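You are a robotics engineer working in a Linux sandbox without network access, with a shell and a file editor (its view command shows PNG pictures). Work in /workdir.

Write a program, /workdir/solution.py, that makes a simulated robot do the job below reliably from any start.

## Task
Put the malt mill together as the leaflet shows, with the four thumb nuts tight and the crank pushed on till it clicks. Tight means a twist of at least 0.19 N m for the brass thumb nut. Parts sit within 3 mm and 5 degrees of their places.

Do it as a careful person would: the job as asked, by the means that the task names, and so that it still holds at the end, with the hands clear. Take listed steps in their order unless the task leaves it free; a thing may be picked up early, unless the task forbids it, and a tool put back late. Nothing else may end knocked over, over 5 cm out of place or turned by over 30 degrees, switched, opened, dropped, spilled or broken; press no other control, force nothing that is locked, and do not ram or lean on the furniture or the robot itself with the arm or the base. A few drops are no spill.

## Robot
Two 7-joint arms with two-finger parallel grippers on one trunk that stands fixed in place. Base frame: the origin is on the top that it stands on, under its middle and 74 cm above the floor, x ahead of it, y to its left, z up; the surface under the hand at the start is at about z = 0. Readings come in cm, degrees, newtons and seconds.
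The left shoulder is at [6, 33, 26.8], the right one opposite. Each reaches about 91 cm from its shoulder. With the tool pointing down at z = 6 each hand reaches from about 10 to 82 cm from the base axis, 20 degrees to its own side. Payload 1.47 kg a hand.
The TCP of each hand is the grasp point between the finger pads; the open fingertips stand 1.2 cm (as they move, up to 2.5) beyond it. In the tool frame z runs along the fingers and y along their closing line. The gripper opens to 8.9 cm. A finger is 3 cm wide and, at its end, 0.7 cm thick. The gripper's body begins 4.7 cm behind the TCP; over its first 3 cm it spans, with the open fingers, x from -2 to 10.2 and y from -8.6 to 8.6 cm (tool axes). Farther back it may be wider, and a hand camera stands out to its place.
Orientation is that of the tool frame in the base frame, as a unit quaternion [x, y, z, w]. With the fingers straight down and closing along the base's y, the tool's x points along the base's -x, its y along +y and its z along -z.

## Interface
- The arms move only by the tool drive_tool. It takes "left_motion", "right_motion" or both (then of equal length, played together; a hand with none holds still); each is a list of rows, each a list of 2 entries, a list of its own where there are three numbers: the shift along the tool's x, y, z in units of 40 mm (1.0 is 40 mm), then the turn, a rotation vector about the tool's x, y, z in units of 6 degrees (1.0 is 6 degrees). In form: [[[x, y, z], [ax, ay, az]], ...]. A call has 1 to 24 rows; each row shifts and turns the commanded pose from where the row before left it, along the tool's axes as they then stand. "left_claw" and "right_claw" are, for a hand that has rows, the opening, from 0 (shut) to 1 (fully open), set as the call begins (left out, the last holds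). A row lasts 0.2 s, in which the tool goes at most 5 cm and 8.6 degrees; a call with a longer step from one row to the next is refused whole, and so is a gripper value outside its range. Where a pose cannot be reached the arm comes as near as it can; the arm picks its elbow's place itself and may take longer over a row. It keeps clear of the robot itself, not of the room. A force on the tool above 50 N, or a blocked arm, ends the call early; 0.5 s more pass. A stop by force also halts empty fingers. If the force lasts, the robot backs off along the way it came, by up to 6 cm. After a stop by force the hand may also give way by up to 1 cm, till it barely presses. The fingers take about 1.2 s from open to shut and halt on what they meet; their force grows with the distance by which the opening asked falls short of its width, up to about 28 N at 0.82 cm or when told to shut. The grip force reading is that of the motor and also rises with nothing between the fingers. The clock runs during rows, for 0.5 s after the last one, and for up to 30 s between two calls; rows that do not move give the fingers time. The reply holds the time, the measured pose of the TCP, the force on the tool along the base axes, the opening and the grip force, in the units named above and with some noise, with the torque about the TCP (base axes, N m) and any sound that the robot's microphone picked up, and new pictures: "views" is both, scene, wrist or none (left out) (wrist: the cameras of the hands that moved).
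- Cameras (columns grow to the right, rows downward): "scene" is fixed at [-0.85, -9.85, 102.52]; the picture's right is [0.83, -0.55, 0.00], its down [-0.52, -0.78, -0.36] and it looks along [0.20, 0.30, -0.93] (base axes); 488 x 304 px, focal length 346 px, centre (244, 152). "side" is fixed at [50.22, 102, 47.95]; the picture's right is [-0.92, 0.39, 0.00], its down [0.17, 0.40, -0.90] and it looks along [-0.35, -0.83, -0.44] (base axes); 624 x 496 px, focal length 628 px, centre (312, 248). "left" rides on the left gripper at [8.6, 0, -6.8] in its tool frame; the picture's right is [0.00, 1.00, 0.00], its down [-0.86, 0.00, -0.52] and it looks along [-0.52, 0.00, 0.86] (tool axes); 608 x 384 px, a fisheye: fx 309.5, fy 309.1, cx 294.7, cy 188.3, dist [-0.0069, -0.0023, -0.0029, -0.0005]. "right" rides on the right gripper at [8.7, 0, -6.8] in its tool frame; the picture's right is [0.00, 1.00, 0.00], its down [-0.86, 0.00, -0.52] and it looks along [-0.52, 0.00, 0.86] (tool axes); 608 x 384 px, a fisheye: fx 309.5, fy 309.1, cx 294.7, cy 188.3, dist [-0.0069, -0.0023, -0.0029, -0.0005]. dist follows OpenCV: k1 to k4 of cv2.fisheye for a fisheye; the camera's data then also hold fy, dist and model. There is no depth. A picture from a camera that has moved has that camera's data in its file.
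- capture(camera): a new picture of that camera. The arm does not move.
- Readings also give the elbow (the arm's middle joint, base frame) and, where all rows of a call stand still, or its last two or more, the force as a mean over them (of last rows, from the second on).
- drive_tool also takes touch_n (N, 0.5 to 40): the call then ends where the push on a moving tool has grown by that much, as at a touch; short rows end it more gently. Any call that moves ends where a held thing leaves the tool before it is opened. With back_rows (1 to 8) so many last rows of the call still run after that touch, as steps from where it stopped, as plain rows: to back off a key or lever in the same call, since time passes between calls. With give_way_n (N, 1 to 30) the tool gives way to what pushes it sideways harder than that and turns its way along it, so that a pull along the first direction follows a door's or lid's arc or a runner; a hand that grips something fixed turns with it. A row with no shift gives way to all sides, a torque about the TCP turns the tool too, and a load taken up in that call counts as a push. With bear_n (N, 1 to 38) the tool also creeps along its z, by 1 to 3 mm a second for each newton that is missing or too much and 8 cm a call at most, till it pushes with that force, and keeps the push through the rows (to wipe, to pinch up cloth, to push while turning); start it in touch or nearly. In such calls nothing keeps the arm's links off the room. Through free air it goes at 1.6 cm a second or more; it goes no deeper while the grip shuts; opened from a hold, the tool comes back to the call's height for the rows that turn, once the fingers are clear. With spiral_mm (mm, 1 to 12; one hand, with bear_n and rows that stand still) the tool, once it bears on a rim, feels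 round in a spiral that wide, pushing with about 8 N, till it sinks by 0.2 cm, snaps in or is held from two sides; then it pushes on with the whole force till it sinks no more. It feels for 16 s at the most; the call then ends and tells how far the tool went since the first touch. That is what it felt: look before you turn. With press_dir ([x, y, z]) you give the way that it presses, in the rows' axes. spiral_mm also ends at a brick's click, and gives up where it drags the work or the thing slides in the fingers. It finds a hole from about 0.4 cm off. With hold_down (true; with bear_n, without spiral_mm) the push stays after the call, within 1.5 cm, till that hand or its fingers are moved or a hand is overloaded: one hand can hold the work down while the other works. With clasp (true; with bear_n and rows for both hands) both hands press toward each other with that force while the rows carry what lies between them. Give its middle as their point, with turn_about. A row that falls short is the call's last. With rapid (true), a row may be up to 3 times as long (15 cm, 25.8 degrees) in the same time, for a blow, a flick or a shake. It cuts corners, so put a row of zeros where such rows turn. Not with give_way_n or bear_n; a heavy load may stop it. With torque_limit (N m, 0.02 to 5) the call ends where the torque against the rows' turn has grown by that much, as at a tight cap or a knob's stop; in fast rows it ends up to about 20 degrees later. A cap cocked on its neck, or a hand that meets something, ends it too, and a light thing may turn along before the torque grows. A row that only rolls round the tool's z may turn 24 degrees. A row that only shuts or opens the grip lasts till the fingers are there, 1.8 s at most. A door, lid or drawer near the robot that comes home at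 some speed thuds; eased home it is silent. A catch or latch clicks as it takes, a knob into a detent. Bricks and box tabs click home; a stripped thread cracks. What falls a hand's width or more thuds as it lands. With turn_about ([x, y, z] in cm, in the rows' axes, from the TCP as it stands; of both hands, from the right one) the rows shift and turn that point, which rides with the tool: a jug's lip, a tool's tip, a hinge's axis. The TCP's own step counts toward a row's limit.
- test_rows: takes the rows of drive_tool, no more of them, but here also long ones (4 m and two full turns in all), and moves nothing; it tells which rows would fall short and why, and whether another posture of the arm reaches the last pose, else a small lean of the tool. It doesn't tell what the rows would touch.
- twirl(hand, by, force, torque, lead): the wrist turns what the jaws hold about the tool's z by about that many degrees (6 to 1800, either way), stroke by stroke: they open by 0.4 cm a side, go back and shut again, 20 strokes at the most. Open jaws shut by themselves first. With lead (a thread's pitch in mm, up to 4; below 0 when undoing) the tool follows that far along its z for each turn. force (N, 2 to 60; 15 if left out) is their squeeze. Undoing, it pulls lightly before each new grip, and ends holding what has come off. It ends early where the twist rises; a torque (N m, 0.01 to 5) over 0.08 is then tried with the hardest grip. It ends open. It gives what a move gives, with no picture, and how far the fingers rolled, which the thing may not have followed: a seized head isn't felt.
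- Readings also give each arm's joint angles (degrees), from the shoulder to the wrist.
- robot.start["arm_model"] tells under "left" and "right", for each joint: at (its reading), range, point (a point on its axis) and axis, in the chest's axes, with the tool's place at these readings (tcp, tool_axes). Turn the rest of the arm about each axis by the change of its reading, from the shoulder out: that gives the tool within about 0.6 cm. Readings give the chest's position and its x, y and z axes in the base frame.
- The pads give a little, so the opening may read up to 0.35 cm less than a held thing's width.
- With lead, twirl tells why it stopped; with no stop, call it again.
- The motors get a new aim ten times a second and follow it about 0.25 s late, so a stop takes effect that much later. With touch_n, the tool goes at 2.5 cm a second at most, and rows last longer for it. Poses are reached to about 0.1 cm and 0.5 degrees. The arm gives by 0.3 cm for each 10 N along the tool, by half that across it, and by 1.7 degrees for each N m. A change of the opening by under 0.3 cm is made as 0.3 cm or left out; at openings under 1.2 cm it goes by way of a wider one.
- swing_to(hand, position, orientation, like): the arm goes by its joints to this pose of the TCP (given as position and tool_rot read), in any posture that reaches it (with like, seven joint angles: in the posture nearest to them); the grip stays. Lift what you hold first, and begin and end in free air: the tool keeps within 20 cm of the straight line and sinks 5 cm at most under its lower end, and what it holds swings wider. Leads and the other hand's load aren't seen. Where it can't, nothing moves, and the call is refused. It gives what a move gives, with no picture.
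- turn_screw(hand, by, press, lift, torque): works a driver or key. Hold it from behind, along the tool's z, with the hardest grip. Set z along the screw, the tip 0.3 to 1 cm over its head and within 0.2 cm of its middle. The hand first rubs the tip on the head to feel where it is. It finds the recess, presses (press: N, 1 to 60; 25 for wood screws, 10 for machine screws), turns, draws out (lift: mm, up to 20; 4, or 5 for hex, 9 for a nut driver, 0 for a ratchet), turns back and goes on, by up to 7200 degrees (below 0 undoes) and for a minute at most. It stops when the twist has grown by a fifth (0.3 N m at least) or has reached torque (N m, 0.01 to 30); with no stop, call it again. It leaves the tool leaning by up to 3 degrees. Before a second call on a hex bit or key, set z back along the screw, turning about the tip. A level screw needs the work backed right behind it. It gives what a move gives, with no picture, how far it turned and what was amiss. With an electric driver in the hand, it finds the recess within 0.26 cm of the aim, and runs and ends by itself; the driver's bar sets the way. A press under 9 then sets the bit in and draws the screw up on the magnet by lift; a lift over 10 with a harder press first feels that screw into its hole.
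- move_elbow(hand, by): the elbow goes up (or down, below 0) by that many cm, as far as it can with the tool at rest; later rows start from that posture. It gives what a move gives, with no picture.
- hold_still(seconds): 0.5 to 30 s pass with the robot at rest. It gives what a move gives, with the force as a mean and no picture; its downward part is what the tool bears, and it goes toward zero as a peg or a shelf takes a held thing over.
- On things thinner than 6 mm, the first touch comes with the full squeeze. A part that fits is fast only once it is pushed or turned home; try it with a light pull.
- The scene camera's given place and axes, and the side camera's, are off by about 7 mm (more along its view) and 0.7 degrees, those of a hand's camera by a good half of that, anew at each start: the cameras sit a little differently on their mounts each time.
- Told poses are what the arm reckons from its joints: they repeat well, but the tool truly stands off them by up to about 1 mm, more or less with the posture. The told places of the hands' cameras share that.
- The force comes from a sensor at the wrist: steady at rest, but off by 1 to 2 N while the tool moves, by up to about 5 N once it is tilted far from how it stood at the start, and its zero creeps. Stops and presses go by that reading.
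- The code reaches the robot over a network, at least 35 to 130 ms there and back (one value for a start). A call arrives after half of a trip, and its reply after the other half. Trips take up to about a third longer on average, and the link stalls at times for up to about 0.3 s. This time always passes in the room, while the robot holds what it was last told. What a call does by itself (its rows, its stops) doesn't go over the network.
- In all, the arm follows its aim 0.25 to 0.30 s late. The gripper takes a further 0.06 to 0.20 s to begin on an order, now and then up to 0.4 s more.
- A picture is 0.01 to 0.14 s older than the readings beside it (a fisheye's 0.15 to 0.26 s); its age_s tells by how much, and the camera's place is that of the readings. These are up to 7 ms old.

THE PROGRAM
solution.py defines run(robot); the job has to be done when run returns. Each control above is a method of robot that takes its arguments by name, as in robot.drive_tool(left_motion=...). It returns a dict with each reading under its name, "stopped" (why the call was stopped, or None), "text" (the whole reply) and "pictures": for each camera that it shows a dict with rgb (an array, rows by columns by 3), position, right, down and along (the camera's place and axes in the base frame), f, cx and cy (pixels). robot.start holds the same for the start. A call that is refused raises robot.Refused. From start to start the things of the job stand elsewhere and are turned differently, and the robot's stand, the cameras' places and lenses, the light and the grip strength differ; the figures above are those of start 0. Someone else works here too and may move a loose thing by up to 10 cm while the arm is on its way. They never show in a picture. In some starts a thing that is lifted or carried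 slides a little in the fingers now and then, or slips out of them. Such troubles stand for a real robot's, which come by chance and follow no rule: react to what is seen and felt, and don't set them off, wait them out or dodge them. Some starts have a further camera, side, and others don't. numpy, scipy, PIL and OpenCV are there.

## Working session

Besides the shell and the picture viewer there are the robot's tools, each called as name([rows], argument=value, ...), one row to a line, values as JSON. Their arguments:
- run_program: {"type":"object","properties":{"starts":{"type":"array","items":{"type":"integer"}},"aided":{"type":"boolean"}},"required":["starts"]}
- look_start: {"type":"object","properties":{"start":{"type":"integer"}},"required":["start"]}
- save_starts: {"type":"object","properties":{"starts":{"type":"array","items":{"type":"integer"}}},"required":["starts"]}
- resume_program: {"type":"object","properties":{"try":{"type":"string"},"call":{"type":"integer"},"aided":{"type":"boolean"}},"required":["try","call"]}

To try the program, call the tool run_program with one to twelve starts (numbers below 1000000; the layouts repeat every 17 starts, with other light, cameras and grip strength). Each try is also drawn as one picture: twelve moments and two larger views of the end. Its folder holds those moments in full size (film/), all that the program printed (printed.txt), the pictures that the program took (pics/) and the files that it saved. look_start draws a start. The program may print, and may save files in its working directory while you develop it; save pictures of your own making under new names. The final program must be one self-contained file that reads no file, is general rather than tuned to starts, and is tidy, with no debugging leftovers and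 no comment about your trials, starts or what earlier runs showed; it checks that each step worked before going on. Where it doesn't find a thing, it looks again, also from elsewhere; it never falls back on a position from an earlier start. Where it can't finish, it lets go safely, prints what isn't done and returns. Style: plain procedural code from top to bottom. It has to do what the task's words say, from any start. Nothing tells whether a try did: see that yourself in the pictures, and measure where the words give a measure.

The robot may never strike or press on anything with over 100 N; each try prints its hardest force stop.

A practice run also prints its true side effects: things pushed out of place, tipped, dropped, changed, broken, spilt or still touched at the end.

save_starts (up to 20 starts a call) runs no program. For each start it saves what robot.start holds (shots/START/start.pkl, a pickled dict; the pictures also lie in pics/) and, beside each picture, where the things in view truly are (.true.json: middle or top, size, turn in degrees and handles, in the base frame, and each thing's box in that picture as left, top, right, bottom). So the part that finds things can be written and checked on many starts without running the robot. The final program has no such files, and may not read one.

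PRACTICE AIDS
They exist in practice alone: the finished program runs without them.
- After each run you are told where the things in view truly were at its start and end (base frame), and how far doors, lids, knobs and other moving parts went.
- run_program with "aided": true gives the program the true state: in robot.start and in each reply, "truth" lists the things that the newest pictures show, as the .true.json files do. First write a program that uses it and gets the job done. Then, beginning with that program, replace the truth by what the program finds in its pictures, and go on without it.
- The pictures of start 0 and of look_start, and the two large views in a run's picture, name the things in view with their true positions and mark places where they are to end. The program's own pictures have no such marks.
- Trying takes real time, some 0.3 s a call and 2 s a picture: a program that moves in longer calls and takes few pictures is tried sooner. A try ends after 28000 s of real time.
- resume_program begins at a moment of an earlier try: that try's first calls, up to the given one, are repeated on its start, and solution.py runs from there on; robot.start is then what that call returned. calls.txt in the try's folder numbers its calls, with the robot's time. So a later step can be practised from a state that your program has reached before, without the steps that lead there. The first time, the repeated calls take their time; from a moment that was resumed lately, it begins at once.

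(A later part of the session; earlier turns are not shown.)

```bash
cd /workdir && cat src/a_geometry.py src/b_parts.py
```

```text
"""Assemble the malt mill. Lengths are in cm, angles in degrees, poses are 4 x 4 matrices."""
import itertools

import cv2
import numpy as np
from scipy.spatial import ConvexHull
from scipy.spatial.transform import Rotation

HANDS = ('left', 'right')
OTHER = {'left': 'right', 'right': 'left'}


class Stuck(Exception):
    """A step that cannot be carried on with as it stands."""


# ---------------------------------------------------------------- poses

def rot(axis, angle):
    """Rotation matrices about the x, y or z axis (0, 1, 2), for one angle or an array of them."""
    angle = np.radians(np.asarray(angle, float))
    j, k = (axis + 1) % 3, (axis + 2) % 3
    R = np.zeros(angle.shape + (3, 3))
    R[..., axis, axis] = 1
    R[..., j, j] = R[..., k, k] = np.cos(angle)
    R[..., k, j] = np.sin(angle)
    R[..., j, k] = -R[..., k, j]
    return R


def pose(position=(0, 0, 0), R=np.eye(3)):
    T = np.eye(4)
    T[:3, :3], T[:3, 3] = R, position
    return T


def shift(x=0.0, y=0.0, z=0.0):
    return pose((x, y, z))


def turn(axis, angle):
    return pose(R=rot(axis, angle))


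def twist(v):
    """The pose that shifts by v[:3] and turns by the rotation vector v[3:]."""
    return pose(v[:3], Rotation.from_rotvec(v[3:], degrees=True).as_matrix())


def untwist(T):
    return np.r_[T[:3, 3], Rotation.from_matrix(T[:3, :3]).as_rotvec(degrees=True)]


def inv(T):
    return pose(-T[:3, :3].T @ T[:3, 3], T[:3, :3].T)


def carry(T, points):
    return np.asarray(points, float) @ T[:3, :3].T + T[:3, 3]


def norm(v):
    return np.linalg.norm(v, axis=-1)


def unit(v):
    return v / (norm(v)[..., None] + 1e-12)


def wrap(angle, period=360):
    return (angle + period / 2) % period - period / 2


def yaw_of(T):
    return np.degrees(np.arctan2(T[1, 0], T[0, 0]))


def apart(A, B):
    """The distance and the angle between two poses."""
    v = untwist(inv(A) @ B)
    return norm(v[:3]), norm(v[3:])


def between(A, B, share):
    return A @ twist(untwist(inv(A) @ B) * share)


DOWN = turn(1, 180)


# ---------------------------------------------------------------- convex solids and their edges
# A solid is ten planes (outward normal, offset); an edge sample is a point, a direction and a
# radius, which is not zero where the edge is the outline of a round rod.

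def solid(planes):
    planes = np.array(planes, float)
    planes /= norm(planes[:, :3])[:, None]
    return np.concatenate([planes, planes])[:10]


def box(xs, ys, zs):
    return solid([[*(sign * np.eye(3)[axis]), sign * span[sign > 0]]
                  for axis, span in enumerate((xs, ys, zs)) for sign in (-1, 1)])


def hull(points):
    faces = np.unique(ConvexHull(points).equations.round(4) + 0.0, axis=0) * (1, 1, 1, -1)
    return solid([*faces, *box(*zip(np.min(points, 0), np.max(points, 0)))])


def cross_axes(direction):
    u = unit(np.cross(direction, np.eye(3)[np.argmin(abs(direction))]))
    return u, np.cross(direction, u)


def rod(a, b, radius):
    a, b = np.array(a, float), np.array(b, float)
    along = unit(b - a)
    u, v = cross_axes(along)
    sides = [u * np.cos(t) + v * np.sin(t) for t in np.arange(8) * np.pi / 4]
    return solid([[*-along, -along @ a], [*along, along @ b]] + [[*n, n @ a + 0.96 * radius] for n in sides])


def moved(T, solids):
    normals = solids[..., :3] @ T[:3, :3].T
    return np.concatenate([normals, (solids[..., 3] + normals @ T[:3, 3])[..., None]], -1)


def distance_to(solids, points):
    """For every point and solid, a lower bound of the distance; negative inside."""
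    flat = np.asarray(points, np.float32).reshape(-1, 3)
    planes = solids.astype(np.float32)
    result = flat @ planes[:, 0, :3].T - planes[:, 0, 3]
    for k in range(1, 10):
        np.maximum(result, flat @ planes[:, k, :3].T - planes[:, k, 3], out=result)
    return result.reshape(np.shape(points)[:-1] + (len(solids),))


def hidden(solids, eye, points, slack=0.06):
    """Which points have a solid between them and the eye."""
    rays = (points - eye).astype(np.float32)
    enter, leave = np.zeros((len(rays), len(solids)), np.float32), np.ones((len(rays), len(solids)), np.float32)
    for planes in solids.astype(np.float32).transpose(1, 0, 2):
        rate = rays @ planes[:, :3].T + 1e-12
        share = (planes[:, 3] - slack - planes[:, :3] @ eye.astype(np.float32)) / rate
        np.maximum(enter, share, out=enter, where=rate < 0)
        np.minimum(leave, share, out=leave, where=rate > 0)
    return (enter < leave).any(1)


def line(a, b, radius=0.0, step=0.3):
    a, b = np.array(a, float), np.array(b, float)
    count = max(1, int(norm(b - a) / step))
    points = a + np.outer((np.arange(count) + 0.5) / count, b - a)
    return np.c_[points, np.tile([*unit(b - a), radius], (count, 1))]


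def barrel(a, b, radius, step=0.3):
    return np.concatenate([line(a, b, radius, step), line(a, b, -radius, step)])


def ring(centre, axis, radius, count=16):
    u, v = cross_axes(np.eye(3)[axis])
    t = (np.arange(count)[:, None] + 0.5) * 2 * np.pi / count
    return np.c_[centre + radius * (u * np.cos(t) + v * np.sin(t)), v * np.cos(t) - u * np.sin(t), np.zeros(count)]


def rectangle(xs, ys, z, step=0.3):
    corners = [(xs[0], ys[0], z), (xs[1], ys[0], z), (xs[1], ys[1], z), (xs[0], ys[1], z)]
    return np.concatenate([line(corners[k - 1], corners[k], step=step) for k in range(4)])


def box_edges(xs, ys, zs, step=0.3):
    return np.concatenate([rectangle(xs, ys, z, step) for z in zs]
                          + [line((x, y, zs[0]), (x, y, zs[1]), step=step) for x in xs for y in ys])


def moved_edges(T, edges):
    return np.c_[carry(T, edges[:, :3]), edges[:, 3:6] @ T[:3, :3].T, edges[:, 6]]


def balls_along(a, b, radius):
    count = int(norm(np.subtract(b, a)) / radius) + 2
    return np.c_[np.linspace(a, b, count), np.full(count, radius)]


def both(half, middle=0.0):
    return middle - half, middle + half


# ---------------------------------------------------------------- the parts
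# Each part is described in its own frame: z is up when it lies on the mat as delivered. The mill's
# x runs along the rollers towards the crank and its label faces -y.

PLATE_X, STUD_Y, SEAT_Y = 6.0, 4.8, 1.6
BASE_TOP, PLATE_TOP, BLOCK_TOP, BAR_TOP, THREAD_TOP, STUD_TOP = 2.0, 8.8, 11.0, 12.6, 13.1, 14.6
AXIS_Z, SHAFT_END, CRANK_THROW = 11.0, 11.2, 7.4
SIDES = (-1, 1)
ROLLERS, FIXTURES = ('idler', 'drive'), ('cradle', 'leaflet')


def shape(solids, edges, balls, rest=0.0):
    """Solids for sight lines and clearance, visible edges, covering balls, and the origin's height on the mat."""
    return {'solids': np.array(solids), 'edges': np.concatenate(edges), 'balls': np.concatenate(balls), 'rest': rest}


def frame_shape():
    slabs = [(both(8.5), both(7.5), (0, BASE_TOP))] + [(both(0.8, s * PLATE_X), both(6.2), (BASE_TOP, PLATE_TOP)) for s in SIDES]
    rods = ([((sx * PLATE_X, sy * STUD_Y, PLATE_TOP), (sx * PLATE_X, sy * STUD_Y, STUD_TOP), 0.3) for sx in SIDES for sy in SIDES]
            + [((-5.2, s * 5.4, 7.1), (5.2, s * 5.4, 7.1), 0.4) for s in SIDES])
    return shape([box(*slab) for slab in slabs] + [rod(*r) for r in rods],
                 [rectangle(xs, ys, zs[1]) for xs, ys, zs in slabs]
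                 + [line((x, y, zs[0]), (x, y, zs[1])) for xs, ys, zs in slabs[1:] for x in xs for y in ys],
                 [balls_along((-7.6, y, 1), (7.6, y, 1), 1.05) for y in (-6.6, -2.2, 2.2, 6.6)]
                 + [balls_along((s * 7.6, -6.6, 1), (s * 7.6, 6.6, 1), 1.05) for s in SIDES]
                 + [balls_along((s * PLATE_X, -5, z), (s * PLATE_X, 5, z), 1.6) for s in SIDES for z in (5, 8, 13)])


def beam_edges(height, notched):
    """The edges of a bearing block or bar; its two seats are cut into the face at the height given."""
    spans = [(-6.2, -SEAT_Y - 0.53), (0.53 - SEAT_Y, SEAT_Y - 0.53), (SEAT_Y + 0.53, 6.2)]
    arcs = np.concatenate([ring((sx * 0.8, sy * SEAT_Y, notched), 0, 0.53, 14) for sx in SIDES for sy in SIDES])
    return ([rectangle(both(0.8), span, notched, 0.25) for span in spans] + [rectangle(both(0.8), both(6.2), height - notched, 0.25)]
            + [line((sx * 0.8, sy * 6.2, 0), (sx * 0.8, sy * 6.2, height), step=0.25) for sx in SIDES for sy in SIDES]
            + [ring((0, s * STUD_Y, z), 2, 0.36, 12) for s in SIDES for z in (0, height)] + [arcs[abs(arcs[:, 2] - height / 2) < height / 2]])


def roller_shape(end):
    return shape([rod((-5, 0, 0), (5, 0, 0), 1.5), rod((-8.8, 0, 0), (end, 0, 0), 0.5)],
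                 [barrel((-5, 0, 0), (5, 0, 0), 1.5), barrel((-8.7, 0, 0), (-5, 0, 0), 0.5), barrel((5, 0, 0), (end - 0.1, 0, 0), 0.5)]
                 + [ring((5 * s, 0, 0), 0, 1.5, 24) for s in SIDES] + [ring((x, 0, 0), 0, 0.45, 10) for x in (-8.8, end)],
                 [balls_along((-8.4, 0, 0), (end - 0.4, 0, 0), 0.55), balls_along((-3.8, 0, 0), (3.8, 0, 0), 1.55)], rest=1.5)


def cradle_shape():
    rails = [(both(0.5, s * 5.9), span, (0.4, 2.3)) for s in SIDES for span in ((-6, -4.1), (-2.9, 2.9), (4.1, 6))]
    return shape([box(both(6.4), both(6), (0, 0.4))] + [box(*rail) for rail in rails],
                 [rectangle(both(6.4), both(6), 0.4)] + [rectangle(xs, ys, 2.3) for xs, ys, _ in rails], [np.zeros((0, 4))])


def hopper_shape():
    levels = [(5.0, 2.6, 0.0), (5.0, 2.6, 2.6), (8.5, 6.4, 8.4), (8.5, 6.4, 10.0)]
    corners = [(-1, -1), (1, -1), (1, 1), (-1, 1)]
    walls = [hull([(sx * (x - inset), sy * (y - inset), z) for x, y, z in levels[k:k + 2] for sx, sy in (corners[c - 1], corners[c])
                   for inset in (0, 0.2)]) for k in range(3) for c in range(4)]
    creases = [line(*[(sx * x, sy * y, z) for x, y, z in levels[k:k + 2]], step=0.4) for k in range(3) for sx, sy in corners]
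    outlines = [rectangle(both(x), both(y), z, 0.4) for x, y, z in levels + [(4.85, 2.45, 2.6), (8.35, 6.25, 8.4), (8.33, 6.24, 10.0)]]
    tabs = [(both(1, s * PLATE_X), both(2.6)) for s in SIDES]
    return shape(walls + [box(*tab, (0, 0.25)) for tab in tabs],
                 creases + outlines + [rectangle(*tab, 0.25) for tab in tabs] + [ring((s * PLATE_X, 0, 0.25), 2, 0.4, 12) for s in SIDES],
                 [balls_along((-6, y, 1), (6, y, 1), 1.05) for y in (-1.6, 0, 1.6)]
                 + [balls_along(*[(sx * x, sy * y, z) for sx, sy in (corners[c - 1], corners[c])], 1.3)
                    for x, y, z in ((4.8, 2.5, 4), (6.1, 3.9, 6.2), (7.4, 5.3, 8.8)) for c in range(4)])


def crank_shape():
    """The origin is the mouth of the bore; x runs out along the handle and y along the arm."""
    hub, grip = ((0.05, 0, 0), (2.33, 0, 0), 1.19), ((3.1, CRANK_THROW, 0), (8.6, CRANK_THROW, 0), 1.21)
    rails = ([barrel((x, 1.2, z), (x, 8.05, z), 0.155) for x in (1.59, 2.03) for z in both(0.7)]
             + [barrel((x, 8.2, -0.7), (x, 8.2, 0.7), 0.155) for x in (1.59, 2.03)])
    return shape([rod(*hub), rod((2.6, CRANK_THROW, 0), (8.9, CRANK_THROW, 0), 1.21), box((1.43, 2.19), (0.7, 8.36), both(0.85))],
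                 [barrel(*hub, step=0.2), barrel(*grip), *rails, ring((0, 0, 0), 0, 1.09, 28), ring((2.38, 0, 0), 0, 1.09, 28),
                  ring((9.26, CRANK_THROW, 0), 0, 0.89, 20)],
                 [[(1.2, 0, 0, 1.4)], balls_along((2, 1, 0), (2, 7.6, 0), 0.95), balls_along((3.3, CRANK_THROW, 0), (8.2, CRANK_THROW, 0), 1.25)],
                 rest=1.2)


def leaflet_shape():
    """The origin is the middle of the sheet's lower edge; it leans back along x."""
    sheet = [(0, -21, 0), (0, 21, 0), (13.2, 21, 26.5), (13.2, -21, 26.5)]
    return shape([hull(sheet + [(19.3, -21, 0), (19.3, 21, 0)])], [line(sheet[k - 1], sheet[k], step=0.7) for k in range(4)], [np.zeros((0, 4))])


SHAPES = {
    'frame': frame_shape(),
    'block': shape([box(both(0.8), both(6.2), (0, 2.2))], beam_edges(2.2, 2.2), [balls_along((0, -5.3, 1.1), (0, 5.3, 1.1), 1.15)]),
    'bar': shape([box(both(0.8), both(6.2), (0, 1.6)), rod((0, 0, 1.6), (0, 0, 2.8), 0.25)], beam_edges(1.6, 0.0) + [barrel((0, 0, 1.6), (0, 0, 2.8), 0.25, 0.2)],
                 [balls_along((0, -5.4, 0.9), (0, 5.4, 0.9), 0.95)]),
    'idler': roller_shape(8.8),
    'drive': roller_shape(SHAFT_END),
    'nut': shape([rod((0, 0, 0.55), (0, 0, 1.7), 1.3), rod((0, 0, 0), (0, 0, 0.55), 0.8)],
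                 [ring((0, 0, 1.7), 2, 1.222, 32), ring((0, 0, 1.7), 2, 0.31, 12), ring((0, 0, 0.6), 2, 1.265, 24),
                  barrel((0, 0, 0.65), (0, 0, 1.6), 1.28, 0.2), ring((0, 0, 0), 2, 0.77, 20), ring((0, 0, 0), 2, 0.35, 12),
                  barrel((0, 0, 0.05), (0, 0, 0.46), 0.8, 0.2)], [[(0, 0, 1.2, 1.25)]]),
    'hopper': hopper_shape(),
    'crank': crank_shape(),
    'cradle': cradle_shape(),
    'leaflet': leaflet_shape(),
}

# The other ways in which a part can come to rest: its name, the turn that lays it so, the spot and the
# width at which it is then gripped (always across y), and how it is to be laid next to get it upright.
FALLEN = {
    'tipped nut': ('nut', turn(1, 50), (0, 0, 1.1), 2.6, 'nut'),
    'nut on its rim': ('nut', turn(1, 90), (0, 0, 1.1), 2.6, 'nut'),
    'overturned nut': ('nut', turn(1, 180), (0, 0, 1.1), 2.6, 'nut on its rim'),
    'block on end': ('block', turn(2, 90) @ turn(0, 90), (0, 3.2, 1.1), 1.6, 'block'),
    'block on its side': ('block', turn(2, 90) @ turn(1, 90), (0, 3.2, 1.1), 2.2, 'block on end'),
    'overturned block': ('block', turn(2, 90) @ turn(1, 180), (0, 3.2, 1.1), 1.6, 'block on end'),
    'bar on end': ('bar', turn(2, 90) @ turn(0, 90), (0, 3.2, 0.8), 1.6, 'bar'),
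    'bar on its side': ('bar', turn(2, 90) @ turn(1, 90), (0, 3.6, 0.8), 1.6, 'bar on end'),
    'hopper on its side': ('hopper', turn(2, 90) @ turn(0, 65.7), (8.4, 0, 9.3), 0.3, 'hopper'),
    'hopper on end': ('hopper', turn(1, 80), (0, 6.3, 9.3), 0.3, 'hopper'),
    'overturned hopper': ('hopper', turn(1, 180), (0, 0, 1.0), 5.2, 'hopper on end'),
    'overturned crank': ('crank', turn(0, 180), None, 2.4, None),
}


def tilted(own, tilt):
    edges = moved_edges(tilt, own['edges'])
    lowest = (edges[:, 2] - abs(edges[:, 6]) * norm(edges[:, 3:5])).min()
    return shape(moved(tilt, own['solids']), [edges], [np.c_[carry(tilt, own['balls'][:, :3]), own['balls'][:, 3]]], -lowest)


SHAPES.update({kind: tilted(SHAPES[name], tilt) for kind, (name, tilt, *_) in FALLEN.items()})

# The walls, the shelf, the camera mast and the feet of the two arms.
ROOM = np.array([box((-99, 99), (-99, -52), (0, 200)), box((64, 99), (-99, 199), (0, 200)), box((-99, -9), (-99, -5), (0, 200)),
                 rod((0, 0, 0), (0, 0, 4.3), 4.8), rod((0, 0, 4), (0, 0, 8.5), 3.9), box((-11, 6.2), both(2.6), (8, 10.8)),
                 rod((0, 0, 10), (-27, -2, 108), 1.9)]
                + [rod((6, y, 0), (6, y, 1.1), 6.5) for y in (-33, 33)] + [box((-4.5, 2), both(2.5, y), (0, 6)) for y in (-33, 33)])
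```

```bash
cd /workdir && cat src/e_sight.py src/f_find.py
```

```text
# ---------------------------------------------------------------- fitting the parts to pictures

MOUNT = shift(8.65, 0, -6.8) @ turn(1, -31.1) @ turn(2, 90)
BINS = 8


def new_view(picture, hand, T, gap):
    """A wrist picture with the tool pose and finger gap at which it was taken."""
    image = cv2.GaussianBlur(np.sqrt(picture['rgb'].astype(np.float32) + 8), (0, 0), 0.6)
    slope = norm(image[:, 2:] - image[:, :-2]) / 2
    return {'picture': picture, 'image': image, 'grain': float(np.percentile(slope, 30)) + 0.005, 'hand': hand, 'tool': T, 'gap': gap}


def look(job, hand):
    reply = drive(job, hand, [np.zeros(6)], views='wrist')
    return new_view(reply['pictures'][hand], hand, tool(job, hand), gap_of(job, hand))


def camera_of(job, view):
    return view['tool'] @ job['mount'][view['hand']]


def project(job, view, points):
    """Pixel positions of points in the base frame."""
    lens, seen = view['picture'], carry(inv(camera_of(job, view)), points)
    radius = np.hypot(seen[..., 0], seen[..., 1]) + 1e-9
    angle = np.arctan2(radius, seen[..., 2])
    bent = np.where(angle < 1.25, angle * np.polyval([*lens['dist'][::-1], 1], angle ** 2), 9) / radius
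    return np.stack([lens['cx'] + lens['f'] * bent * seen[..., 0], lens['cy'] + lens['fy'] * bent * seen[..., 1]], -1)


def in_picture(view, pixels, margin=4):
    rows, columns = view['image'].shape[:2]
    return (abs(pixels - (columns / 2, rows / 2)) < (columns / 2 - margin, rows / 2 - margin)).all(-1)


def sample(image, pixels):
    return cv2.remap(image, pixels.astype(np.float32), None, cv2.INTER_LINEAR, borderMode=cv2.BORDER_REPLICATE)


def finger_solids(gap):
    g, tip = gap / 2, fingertip(gap)
    profiles = [[(0, 0.1), (0.85, 0.1), (0.85, -1.2), (0, -1.2)], [(0, -0.9), (1.4, -0.9), (1.4, -4.2), (0, -4.2)],
                [(-0.3, -3.9), (1.7, -3.9), (4.8, -6.9), (4.8, -12), (-0.9, -12)]]
    return np.array([hull([(x, s * (g + y), tip + z) for x in both(1.6) for y, z in profile]) for profile in profiles for s in SIDES])


def place_in(view, part):
    """Where a part is when a picture is taken."""
    if part.get('on'):
        return place_in(view, part['on']) @ part['seat']
    return view['tool'] @ part['in hand'] if part.get('hand') == view['hand'] else part['pose']


def screens(job, view):
    """All that can stand between a camera and what it looks at."""
    columns = [rod((6, y, 0), (6, y, 32), 4.9) for y in (-33, 33)]
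    return np.concatenate([moved(view['tool'], finger_solids(view['gap'])), columns, ROOM[3:]]
                          + [moved(place_in(view, part), SHAPES[part['kind']]['solids']) for part in job['parts']
                             if part.get('hand') in (None, view['hand']) and not part.get('lost')])


def outline(job, view, part, solids):
    """The visible edge points of a part and of what is mounted on it, their pixels and their normals in the picture."""
    members = [part] + [other for other in job['parts'] if other.get('on') is part]
    edges = np.concatenate([moved_edges(place_in(view, member), SHAPES[member['kind']]['edges']) for member in members])
    eye = camera_of(job, view)[:3, 3]
    across = np.cross(edges[:, 3:6], unit(edges[:, :3] - eye))
    points = edges[:, :3] + edges[:, 6:] * unit(across)
    pixels = project(job, view, points)
    keep = in_picture(view, pixels) & (norm(across) > 0.3)
    keep[keep] = ~hidden(solids, eye, points[keep])
    tangent = unit(project(job, view, points[keep] + 0.01 * edges[keep, 3:6]) - pixels[keep])
    return points[keep], pixels[keep], tangent[:, ::-1] * (1, -1)


def edges_near(view, pixels, normals, reach):
    """Along each normal, the offsets of the picture's edges and how clear each is (0 to 1)."""
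    steps = np.arange(-reach - 2, reach + 3.0)
    line_of = pixels[:, None] + steps[:, None] * normals[:, None]
    tangent = (normals[:, ::-1] * (-1, 1))[:, None]
    before, middle, after = [sample(view['image'], line_of + k * tangent) for k in (-1.3, 0, 1.3)]
    profile = (before + middle + after) / 3
    slope = norm(profile[:, 2:] - profile[:, :-2]) / 2
    aslant = norm(after - before)[:, 2:-2] / 2.6
    left, peak, right = slope[:, :-2], slope[:, 1:-1], slope[:, 2:]
    strongest = cv2.dilate(slope, np.ones((1, 7), np.uint8))[:, 1:-1]
    real = (peak > left) & (peak >= right) & (peak > 0.35 * strongest) & (peak > 1.3 * aslant)
    offsets = steps[2:-2] + np.where(real, 0.5 * (right - left) / np.maximum(2 * peak - left - right, 1e-6), 0)
    return offsets, real * peak ** 2 / (peak ** 2 + (3 * view['grain']) ** 2)


def lever(T, points, pull):
    """How far points move along the given pulls for each component of a twist of the pose T."""
    local = pull @ T[:3, :3]
    return np.c_[local, np.radians(np.cross(carry(inv(T), points), local))]


def pivot_of(part):
    """The frame in which a part's pose is unsure: its own, or the finger pads' while it is held."""
    return inv(part['in hand']) @ shift(z=1.7) if part.get('hand') else np.eye(4)


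def refine(job, views, loose, mount_spread=None, blurs=(3.0, 1.8, 1.1, 0.8)):
    """Fit poses to the pictures. loose lists (part, spread), the spread being how unsure each component of its twist is."""
    unknowns = [(part, 'in hand' if part.get('hand') else 'pose', pivot_of(part), spread) for part, spread in loose]
    if mount_spread is not None:
        unknowns += [(job['mount'], hand, np.eye(4), mount_spread) for hand in HANDS]
    priors = [holder[key] for holder, key, _, _ in unknowns]
    stiffness = np.concatenate([unknown[3] for unknown in unknowns]).astype(float) ** -2
    strain = np.zeros(len(stiffness))
    for blur in blurs:
        found = []
        for view in views:
            solids = screens(job, view)
            for k, (part, _) in enumerate(loose):
                points, pixels, normals = outline(job, view, part, solids)
                if len(points) < 8:
                    continue
                pull = ((project(job, view, points[:, None] + 0.01 * np.eye(3)) - pixels[:, None]) * normals[:, None]).sum(-1) / 0.01
                J = np.zeros((len(points), len(unknowns), 6))
                J[:, k] = lever(place_in(view, part) @ unknowns[k][2], points, pull)
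                if mount_spread is not None:
                    J[:, len(loose) + HANDS.index(view['hand'])] = -lever(camera_of(job, view), points, pull)
                found.append((J.reshape(len(points), -1), *edges_near(view, pixels, normals, int(2.5 * blur) + 2)))
        if not found:
            return
        J, offsets, clear = [np.concatenate(column) for column in zip(*found)]
        step = np.zeros(len(strain))
        for _ in range(5):
            likely = clear * np.exp(-0.5 * ((offsets - (J @ step)[:, None]) / blur) ** 2)
            total = likely.sum(1) + 1e-9
            weighted = J.T * total / (total + 0.3) / (1.5 * blur) ** 2
            step = np.linalg.solve(weighted @ J + np.diag(stiffness), weighted @ ((likely * offsets).sum(1) / total) - stiffness * strain)
        strain += step
        for (holder, key, pivot, _), prior, change in zip(unknowns, priors, strain.reshape(-1, 6)):
            holder[key] = prior @ pivot @ twist(change) @ inv(pivot)


def match(job, view, part, blur=1.0):
    """How well a part's visible edges agree with a picture (0 to 1), and how many were tried."""
    _, pixels, normals = outline(job, view, part, screens(job, view))
    if len(pixels) < 8:
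        return 0.0, 0
    offsets, clear = edges_near(view, pixels, normals, int(3 * blur) + 1)
    return (clear * np.exp(-0.5 * (offsets / blur) ** 2)).max(1).mean(), len(pixels)


def edge_maps(image, grain):
    """For each of BINS directions of the normal, measured from the first axis, how clear an edge each pixel is."""
    down, across = np.gradient(image, axis=(0, 1))
    dd, da, aa = (down * down).sum(-1), (down * across).sum(-1), (across * across).sum(-1)
    angles = np.arange(BINS) * np.pi / BINS
    slopes = [np.sqrt(np.maximum(dd * c * c + 2 * da * c * s + aa * s * s, 0)) for c, s in zip(np.cos(angles), np.sin(angles))]
    return [(np.maximum(slopes[k] - slopes[k - BINS // 2], 0) / (slopes[k] + 4 * grain)).astype(np.float32) for k in range(BINS)]


def combinations(*ranges):
    return np.stack(np.meshgrid(*ranges), -1).reshape(-1, len(ranges)).astype(float)


def edge_scores(job, view, outlines, normals):
    """Roughly how well each of many outlines, all with about these normals, lies on the edges of a picture."""
    if 'edges' not in view:
        view['edges'] = np.array([cv2.GaussianBlur(cv2.dilate(layer, np.ones((3, 3))), (0, 0), 1.5) for layer in edge_maps(view['image'], view['grain'])])
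    pixels = project(job, view, outlines).round().astype(int)
    inside, bins = in_picture(view, pixels), np.round(np.arctan2(*normals.T) * BINS / np.pi).astype(int) % BINS
    return (view['edges'][bins, pixels[..., 1] * inside, pixels[..., 0] * inside] * inside).sum(1) / max(len(bins), 1)


def search(job, view, part, spread, twists):
    """Fit a part to a picture from where it is thought to be and from the likeliest of many twists; gives the match."""
    key, pivot = 'in hand' if part.get('hand') else 'pose', pivot_of(part)
    prior, origin = part[key], place_in(view, part) @ pivot
    points, _, normals = outline(job, view, part, screens(job, view))
    starts = [np.zeros(6)]
    if len(points) >= 8:
        scores = []
        for some in np.array_split(twists, len(twists) // 1000 + 1):
            turned = carry(inv(origin), points) @ Rotation.from_rotvec(-some[:, 3:], degrees=True).as_matrix()
            scores.append(edge_scores(job, view, carry(origin, turned + some[:, None, :3]), normals))
        scores = np.concatenate(scores)
        for _ in range(4):
            starts.append(twists[scores.argmax()])
            scores[norm((twists - starts[-1]) / (0.35, 0.35, 0.35, 7, 7, 7)) < 1] = 0
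    fits = []
    for start in starts:
        part[key] = prior @ pivot @ twist(start) @ inv(pivot)
        refine(job, [view], [(part, spread)])
        score, count = match(job, view, part)
        fits.append(((score - 0.3 - 0.03 * start.any()) * count, score, part[key]))
    _, score, part[key] = max(fits, key=lambda fit: fit[0])
    return score


# ---------------------------------------------------------------- finding the parts
# Pictures are mapped onto a level grid at the height of a part's top. There the part is a flat
# pattern of edges and colours, which is tried at every place and yaw.

CELL = 0.25
TABLE = np.array([[-12.0, -34.0], [66.0, 72.0]])


def spots(xs, ys, colour):
    return [(x, y, colour) for x in xs for y in ys]


def pattern(height, period, edges, colours):
    """The top height, the yaw after which the pattern repeats, and its edges and coloured spots."""
    return {'height': height, 'period': period, 'edges': np.concatenate(edges), 'colours': colours}


def flat(*corners):
    return np.concatenate([line((*a, 0), (*b, 0), step=0.7) for a, b in zip(corners, corners[1:])])


BEAM_OUTLINE = [rectangle(both(0.8), both(6.2), 0, 0.7)] + [ring((0, s * STUD_Y, 0), 2, 0.36, 4) for s in SIDES]
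BEAM_SPOTS = ((-0.3, 0.3), (-5.7, -3.9, -2.7, 0, 2.7, 3.9, 5.7))
PATTERNS = {
    'leaflet': pattern(0, 360, [flat((0, -21), (0, 21))] + [flat((0, 21 * s), (1.5, 21 * s)) for s in SIDES],
                       spots([1], range(-20, 21, 2), 'paper') + spots([-1], range(-20, 21, 2), 'mat')
                       + spots([0.3, 0.6, 0.9], (-23, -22, 22, 23), 'mat')),
    'frame': pattern(PLATE_TOP, 180, [rectangle(both(0.8, s * PLATE_X), both(6.2), 0, 0.7) for s in SIDES],
                     spots((-6, 6), range(-4, 5), 'grey') + spots((-3, 0, 3), (-2, 0, 2), 'wood')),
    'cradle': pattern(2.3, 180, [rectangle(both(0.5, s * 5.9), both(6), 0, 0.7) for s in SIDES],
                      spots((-5.9, 5.9), (-5, -2, -1, 0, 1, 2, 5), 'wood') + spots((-3, 0, 3), [0], 'wood') + spots((-8, 8), (-1, 1), 'mat')),
    'drive': pattern(2.2, 360, [rectangle(both(5), both(1.5), 0, 0.7), rectangle((-8.8, -5), both(0.5), 0, 0.7),
                                rectangle((5, SHAFT_END), both(0.5), 0, 0.5)],
                     spots((-8, -3, 3, 9.3, 9.6, 9.9, 10.2, 10.5, 10.8), [0], 'grey')),
    'idler': pattern(2.2, 180, [rectangle(both(5), both(1.5), 0, 0.7)] + [rectangle(both(1.9, 6.9 * s), both(0.5), 0, 0.7) for s in SIDES],
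                     spots((-8, -3, 0, 3, 8), [0], 'grey') + spots((-10.2, 10.2), [0], 'mat')),
    'hopper': pattern(10, 180, [rectangle(both(8.4), both(6.3), 0, 0.7)], spots((-6, -3, 0, 3, 6), (-4.5, 4.5), 'grey')),
    'crank': pattern(1.3, 360, [rectangle((0, 2.4), both(1.2), 0, 0.5), flat((1.6, 1.2), (1.6, 8.4)), flat((2.3, 1.2), (2.3, 6.2)),
                                rectangle((2.3, 9.2), both(1.2, CRANK_THROW), 0, 0.7)],
                     spots((3, 4.4, 5.8, 7.2, 8.6), (6.9, 7.9), 'red') + spots((0.6, 1.8), (-0.5, 0.5), 'dark') + spots([2], (2, 3.5, 5), 'dark')),
    'block': pattern(2.2, 180, BEAM_OUTLINE, spots(*BEAM_SPOTS, 'brass')),
    'bar': pattern(1.6, 180, BEAM_OUTLINE, spots(*BEAM_SPOTS, 'dark')),
    'nut': pattern(1.7, 1, [ring((0, 0, 0), 2, 1.27, 20), ring((0, 0, 0), 2, 0.31, 4)],
                   spots((-0.6, 0.6), (-0.6, 0.6), 'brass') + spots((-0.85, 0.85), [0], 'brass') + spots((-2, 2), (-2, 2), 'mat')),
}


def ramp(value, low, high):
    return np.clip((value - low) / (high - low), 0, 1)


def grid(area, height, cell):
    xs, ys = [np.arange(low + cell / 2, high, cell) for low, high in area.T]
    return np.stack([*np.meshgrid(xs, ys, indexing='ij'), np.full((len(xs), len(ys)), height)], -1)


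def tints(image):
    """Logarithmic warmth, redness and brightness of the square roots of RGB values."""
    red, green, blue = np.moveaxis(2 * np.log(image), -1, 0)
    return np.stack([red - blue, red - green, green], -1)


def mat_tints(job, view):
    """The tints of the mat: the commonest bluish colour on the table."""
    pixels = project(job, view, grid(np.array([[0, -34], [50, 58]]), 0, 1.0))
    seen = tints(sample(view['image'], pixels)[in_picture(view, pixels)])
    seen = seen[seen[:, 2] > np.percentile(seen[:, 2], 20)]
    return np.median(seen[seen[:, 0] <= np.percentile(seen[:, 0], 45)], 0)


def colours_of(job, view, image):
    warm, red, bright = np.moveaxis(tints(image) - mat_tints(job, view), -1, 0)
    plain = 1 - ramp(red, 0.65, 0.9)
    return {'mat': (1 - ramp(warm, 0.1, 0.22)) * ramp(bright, -1.1, -0.7), 'red': ramp(red, 0.6, 0.9),
            'brass': np.maximum(ramp(warm, 0.6, 0.95), ramp(warm, 0.2, 0.35) * ramp(bright, 0.45, 0.7)) * plain,
            'wood': ramp(warm, 0.45, 0.65) * plain, 'dark': ramp(-bright, 0.25, 0.6) * (1 - ramp(warm, 0.55, 0.75)),
            'grey': ramp(warm, 0.08, 0.18) * (1 - ramp(warm, 0.45, 0.6)), 'paper': ramp(warm, 0.15, 0.28) * ramp(bright, 0, 0.2)}


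def level_maps(job, views, area, height):
    """Edge and colour maps of a level, averaged over the pictures in which each cell is in sight."""
    points, sums, count = grid(area, height, CELL), {}, 0
    coarse = points[2::4, 2::4]
    for view in views:
        pixels = project(job, view, points)
        eye = camera_of(job, view)[:3, 3]
        clear = ~hidden(screens(job, view), eye, coarse.reshape(-1, 3) - (0, 0, 0.2)).reshape(coarse.shape[:2])
        weight = in_picture(view, pixels) * cv2.resize(clear.astype(np.float32), points.shape[1::-1])
        weight = (weight * ((eye[2] - height) / norm(points - eye)) ** 3).astype(np.float32)
        image = sample(view['image'], pixels)
        for name, layer in [*enumerate(edge_maps(image, view['grain'])), *colours_of(job, view, image).items()]:
            sums[name] = sums.get(name, 0) + weight * layer
        count = count + weight
    return {name: (layer / (count + 0.05)).astype(np.float32) for name, layer in sums.items()}


def candidates(job, views, kind, count):
    """The poses on the mat at which a kind of part fits the pictures best."""
    plan = PATTERNS[kind]
    pad = int(norm(plan['edges'][:, :2]).max() / CELL) + 12
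    maps = level_maps(job, views, TABLE + np.array([[-1], [1]]) * pad * CELL, plan['height'])
    rows, columns = np.array(maps[0].shape) - 2 * pad

    def mean_of(points, names):
        cells = np.round(points / CELL).astype(int) + pad
        return sum(maps[name][r:r + rows, c:c + columns] for (r, c), name in zip(cells, names)) / len(names)

    yaws = np.arange(-12, 12.1, 1) if kind == 'leaflet' else np.arange(0, plan['period'], 3)
    best, best_yaw = np.zeros((rows, columns)), np.zeros((rows, columns))
    for yaw in yaws:
        R = rot(2, yaw)[:2, :2]
        normals = np.degrees(np.arctan2(plan['edges'][:, 4], plan['edges'][:, 3])) + yaw + 90
        edges = mean_of(plan['edges'][:, :2] @ R.T, np.round(normals * BINS / 180).astype(int) % BINS)
        colours = mean_of(np.array([spot[:2] for spot in plan['colours']]) @ R.T, [spot[2] for spot in plan['colours']])
        score = edges * (colours + 0.1)
        best_yaw[score > best] = yaw
        best = np.maximum(best, score)
    found = []
    for _ in range(count):
        r, c = np.unravel_index(best.argmax(), best.shape)
        found.append((best[r, c], shift(*(TABLE[0] + (np.array([r, c]) + 0.5) * CELL), plan['height'] if kind in ROLLERS else SHAPES[kind]['rest']) @ turn(2, best_yaw[r, c])))
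        best[max(r - 7, 0):r + 8, max(c - 7, 0):c + 8] = 0
    return found


LYING, DROPPED = (0.5, 0.5, 0.04, 0.15, 0.15, 3), (0.5, 0.5, 0.25, 2, 2, 4)


def belief(job, views, part):
    """How well a part matches the pictures that show it, the near ones counting most."""
    scores, counts = np.array([match(job, view, part) for view in views]).T
    weights = counts / np.array([norm(camera_of(job, view)[:3, 3] - place_in(view, part)[:3, 3]) for view in views]) ** 2
    return scores @ weights / (weights.sum() + 1e-9)


def overlaps(job, part):
    """Whether a part would lie inside something else."""
    inner = SHAPES[part['kind']]['balls'][:, :3]
    if not len(inner):
        return False
    others = [solids_of(other) for other in job['parts'] if other is not part and not other.get('lost') and not other.get('hand')]
    return distance_to(np.concatenate([ROOM[3:]] + others), carry(part['pose'], inner)).min() < 0


def find(job, views, kind):
    """Look for the lost parts of a kind in these pictures."""
    missing = [part for part in job['parts'] if part['kind'] == kind and part.get('lost')]
    rated, trial = [], missing[0]
    last_seen = trial['pose']
    found = candidates(job, views, kind, 3 + 4 * len(missing))
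    for score, T in found:
        trial['pose'] = T
        if score < max(0.2, 0.5 * found[0][0]) or overlaps(job, trial):
            continue
        trial['lost'] = False
        refine(job, views, [(trial, (0.5, 0.5, 0.5, 1, 1, 3) if kind in ROLLERS else LYING)], blurs=(2.5, 1.5, 1.0))
        rated.append((score, belief(job, views, trial), trial['pose']))
        trial['lost'] = True
    trial['pose'] = last_seen
    for score, fit, T in sorted(rated, key=lambda rating: -rating[0] * rating[1]):
        if missing and fit > (0.3 if kind in FIXTURES else 0.5) and not overlaps(job, {'kind': kind, 'pose': T}):
            missing.pop(0).update(pose=T, lost=False)


def exposure(job, views, part):
    """The share of a part's outline that nothing else hides in these pictures."""
    seen = sum(len(outline(job, view, part, screens(job, view))[0]) for view in views)
    return seen / (1 + sum(len(outline(job, view, part, solids_of(part))[0]) for view in views))


def identify(job, views, part, area):
    """Look for a part in an area, whichever way up it lies; gives the match, and leaves the part in its likeliest pose."""
    name = part['name']
    fits = [(0, name, part['pose'])]
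    for kind in [name] + [kind for kind in FALLEN if FALLEN[kind][0] == name]:
        mark = SHAPES[kind]['balls'][-1, :3]
        height = mark[2] + SHAPES[kind]['rest']
        spots = grid(area, height, CELL)[level_maps(job, views, area, height)[PATTERNS[name]['colours'][0][2]] > 0.4]
        spots = np.random.default_rng(0).permutation(spots[spots[:, 1] < job['mat end'] + 3])[:1500]
        if not len(spots):
            continue
        middle, rated = np.median(spots, 0), []
        for yaw in range(0, 1 if kind in ('nut', 'overturned nut') else 360, 10 if name == 'nut' else 5):
            part.update(kind=kind, pose=shift(*middle) @ turn(2, yaw) @ shift(*-mark))
            scores = 0
            for view in views:
                points, _, normals = outline(job, view, part, solids_of(part))
                some = slice(None, None, len(points) // 120 + 1)
                scores = scores + edge_scores(job, view, points[some] + (spots - middle)[:, None], normals[some])
            rated.append((scores.max(), yaw, shift(*spots[scores.argmax()] - middle) @ part['pose']))
        while rated:
            _, best_yaw, T = max(rated)
            part.update(pose=T, lost=False)
            refine(job, views, [(part, DROPPED)])
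            credit = ramp(exposure(job, views, part), 0.2, 0.6) * (not overlaps(job, part))
            fits.append((credit * belief(job, views, part), kind, part['pose']))
            part['lost'] = True
            rated = [rating for rating in rated if abs(wrap(rating[1] - best_yaw)) > 60]
    score, part['kind'], part['pose'] = max(fits, key=lambda fit: fit[0])
    return score


def label_side(job, views, frame):
    """Which long face of the base bears the red label: below zero for -y, above for +y, zero if no picture tells."""
    xs = np.repeat(np.arange(-7.75, 8, 0.5), 4)
    vote = 0
    for view, side in itertools.product(views, SIDES):
        points = carry(frame['pose'], np.c_[xs, np.full(len(xs), 7.55 * side), np.resize((0.5, 0.8, 1.1, 1.4), len(xs))])
        eye, pixels = camera_of(job, view)[:3, 3], project(job, view, points)
        seen = in_picture(view, pixels) & ~hidden(screens(job, view), eye, points)
        middle, flanks = seen & (abs(xs) < 3.6), seen & (abs(xs) > 4.8)
        sight = eye - points.mean(0)
        pixels_per_cm = side * unit(sight) @ frame['pose'][:3, 1] * view['picture']['f'] / norm(sight)
        if middle.sum() > 30 and flanks.sum() > 15 and pixels_per_cm > 0.8 and match(job, view, frame)[0] > 0.5:
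            redness = tints(sample(view['image'], pixels[None]))[0] @ (-1, 2, 0)
            vote += side * pixels_per_cm * np.sign(np.median(redness[middle]) - np.median(redness[flanks]) - 0.09)
    return vote


def mat_end(job, views):
    """The y at which the mat ends and the neighbouring work place begins."""
    area = np.array([[0.0, 52], [56, 72]])
    share = np.percentile(level_maps(job, views, area, 0)['mat'], 75, axis=0)
    return area[0, 1] + CELL * (share > 0.5).sum()


# ---------------------------------------------------------------- looking around

OVERVIEW = {'right': [((30, -10, 0), (180, 135, 225)), ((12, 8, 0), (90, 45, 135)), ((42, 8, 0), (0, -45, 45))],
            'left': [((32, 30, 0), (180, 225, 135)), ((38, 48, 0), (270, 315, 0)), ((14, 50, 0), (270, 225, 315))]}
SEARCH_SPOTS = combinations((10, 26, 42), np.arange(-24, 57, 16))
SHOVES = combinations(np.arange(-11, 11.1, 0.5), np.arange(-11, 11.1, 0.5), [0], [0], [0], np.arange(-40, 41, 4))

# Where things may stand before they have been seen.
UNSEEN = np.array([box((-5, 99), (-28, 199), (0, 16)),
                   hull([(x, y, z) for x, z in ((42, 0), (55, 28), (70, 28), (70, 0)) for y in (-15, 56)])])


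def pictures_of(job, hand, aims, distances, tilts=(20, 5)):
    """Pictures from above of those (target, yaws) aims that an arm can reach; the first distance and tilt are preferred."""
    park(job, OTHER[hand])
    views = []
    for target, yaws in aims:
        choices = [(shift(*target) @ turn(2, yaw) @ turn(1, tilt) @ DOWN @ shift(*-carry(MOUNT, (0, -0.15 * distance, distance))),
                    0.3 * abs(tilt - tilts[0]) + abs(distance - distances[0])) for yaw in yaws for tilt in tilts for distance in distances]
        try:
            go_to_any(job, hand, choices)
        except Stuck:
            continue
        views.append(look(job, hand))
    return views


def pictures_of_frame(job, hand, tilts):
    """Pictures of the frame from both of its long sides."""
    T = job['frame']['pose']
    aims = [(carry(T, (0, 4 * side, 6)), yaw_of(T) - 90 * side + np.array([0, -30, 30])) for side in SIDES]
    return pictures_of(job, hand, aims, (27, 33), tilts)


def lost_parts(job):
    return [part for part in job['parts'] if part.get('lost') and part['kind'] not in FIXTURES]


def pictures_of_spot(job, spot, sides, distances, tilts):
    """Pictures of a spot from these sides, each taken by the handier arm that can take it."""
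    views = []
    for side in sides:
        for hand in sorted(HANDS, key=lambda hand: abs(norm(SHOULDER[hand][:2] - spot[:2]) - 35)):
            taken = pictures_of(job, hand, [(spot, side + np.arange(0, 180, 45))], distances, tilts)
            views += taken
            if taken:
                break
    return views


def seek(job):
    """Look for lost parts: twice where the first was last seen, then outwards over the whole mat."""
    if not lost_parts(job):
        return
    last, frame = lost_parts(job)[0]['pose'][:2, 3], job['frame']
    for k, spot in enumerate([last, last, *sorted(SEARCH_SPOTS, key=lambda spot: norm(spot - last))]):
        for view, part in itertools.product(pictures_of_spot(job, np.r_[spot, 0], [180 * k], (34, 42), (20, 5)), lost_parts(job)):
            before = part['pose']
            if part is frame:
                frame['lost'] = False
                frame['lost'] = search(job, view, frame, LYING, SHOVES) < 0.55
            elif identify(job, [view], part, spot + np.array([[-16], [16]])) > 0.45:
                middle = carry(part['pose'], SHAPES[part['kind']]['balls'][:, :3].mean(0))
                part['lost'] = False
                close = pictures_of_spot(job, middle, (0, 180), (30, 36) if part['name'] == 'hopper' else (21, 27, 33), (-10, 0, 15))
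                part['lost'] = True
                reach = 3 if part['name'] == 'nut' else 12
                part['lost'] = identify(job, close or [view], part, middle[:2] + np.array([[-reach], [reach]])) < 0.5
            if part['lost']:
                part.update(kind=part['name'], pose=before)
        if not lost_parts(job):
            return


def survey(job):
    """Find all parts and the frame's label side, and learn how the hand cameras sit on their mounts."""
    frame = job['frame']
    views = pictures_of(job, 'right', OVERVIEW['right'], [44]) + pictures_of(job, 'left', OVERVIEW['left'], [44])
    if not views:
        raise Stuck('the arms cannot look at the mat')
    job['mount'] = {hand: MOUNT for hand in HANDS}
    frame.update(pose=candidates(job, views, 'frame', 1)[0][1], lost=False)
    views += pictures_of_frame(job, 'left', (0, 10)) + pictures_of_frame(job, 'right', (0, 10))
    refine(job, views, [(frame, LYING)], (0.3, 0.3, 0.3, 0.4, 0.4, 0.4), blurs=(5, 4, 3, 2, 1.2))
    if belief(job, views, frame) < 0.5:
        frame['lost'] = True
        raise Stuck('the frame is not clearly seen')
    for kind in dict.fromkeys(part['kind'] for part in job['parts'] if part.get('lost')):
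        find(job, views, kind)
    found = [part for part in job['parts'] if not part.get('lost')]
    refine(job, views, [(part, LYING) for part in found if part['kind'] not in FIXTURES], (0.2, 0.2, 0.2, 0.3, 0.3, 0.3), blurs=(1.5, 1, 0.8))
    vote = label_side(job, views, frame)
    for hand in HANDS:
        vote = vote or label_side(job, pictures_of_frame(job, hand, (-15, -5)), frame)
    if not vote:
        raise Stuck("the frame's label is not seen")
    frame['pose'] = frame['pose'] @ turn(2, 180 * (vote > 0))
    job['mat end'] = mat_end(job, views)
    leaflet_found = any(part['kind'] == 'leaflet' for part in found)
    job['room'] = np.array([*ROOM, box((-99, 99), (job['mat end'] + 3, 199), (0, 10.5)), *UNSEEN[1 + leaflet_found:]])
    seek(job)
```

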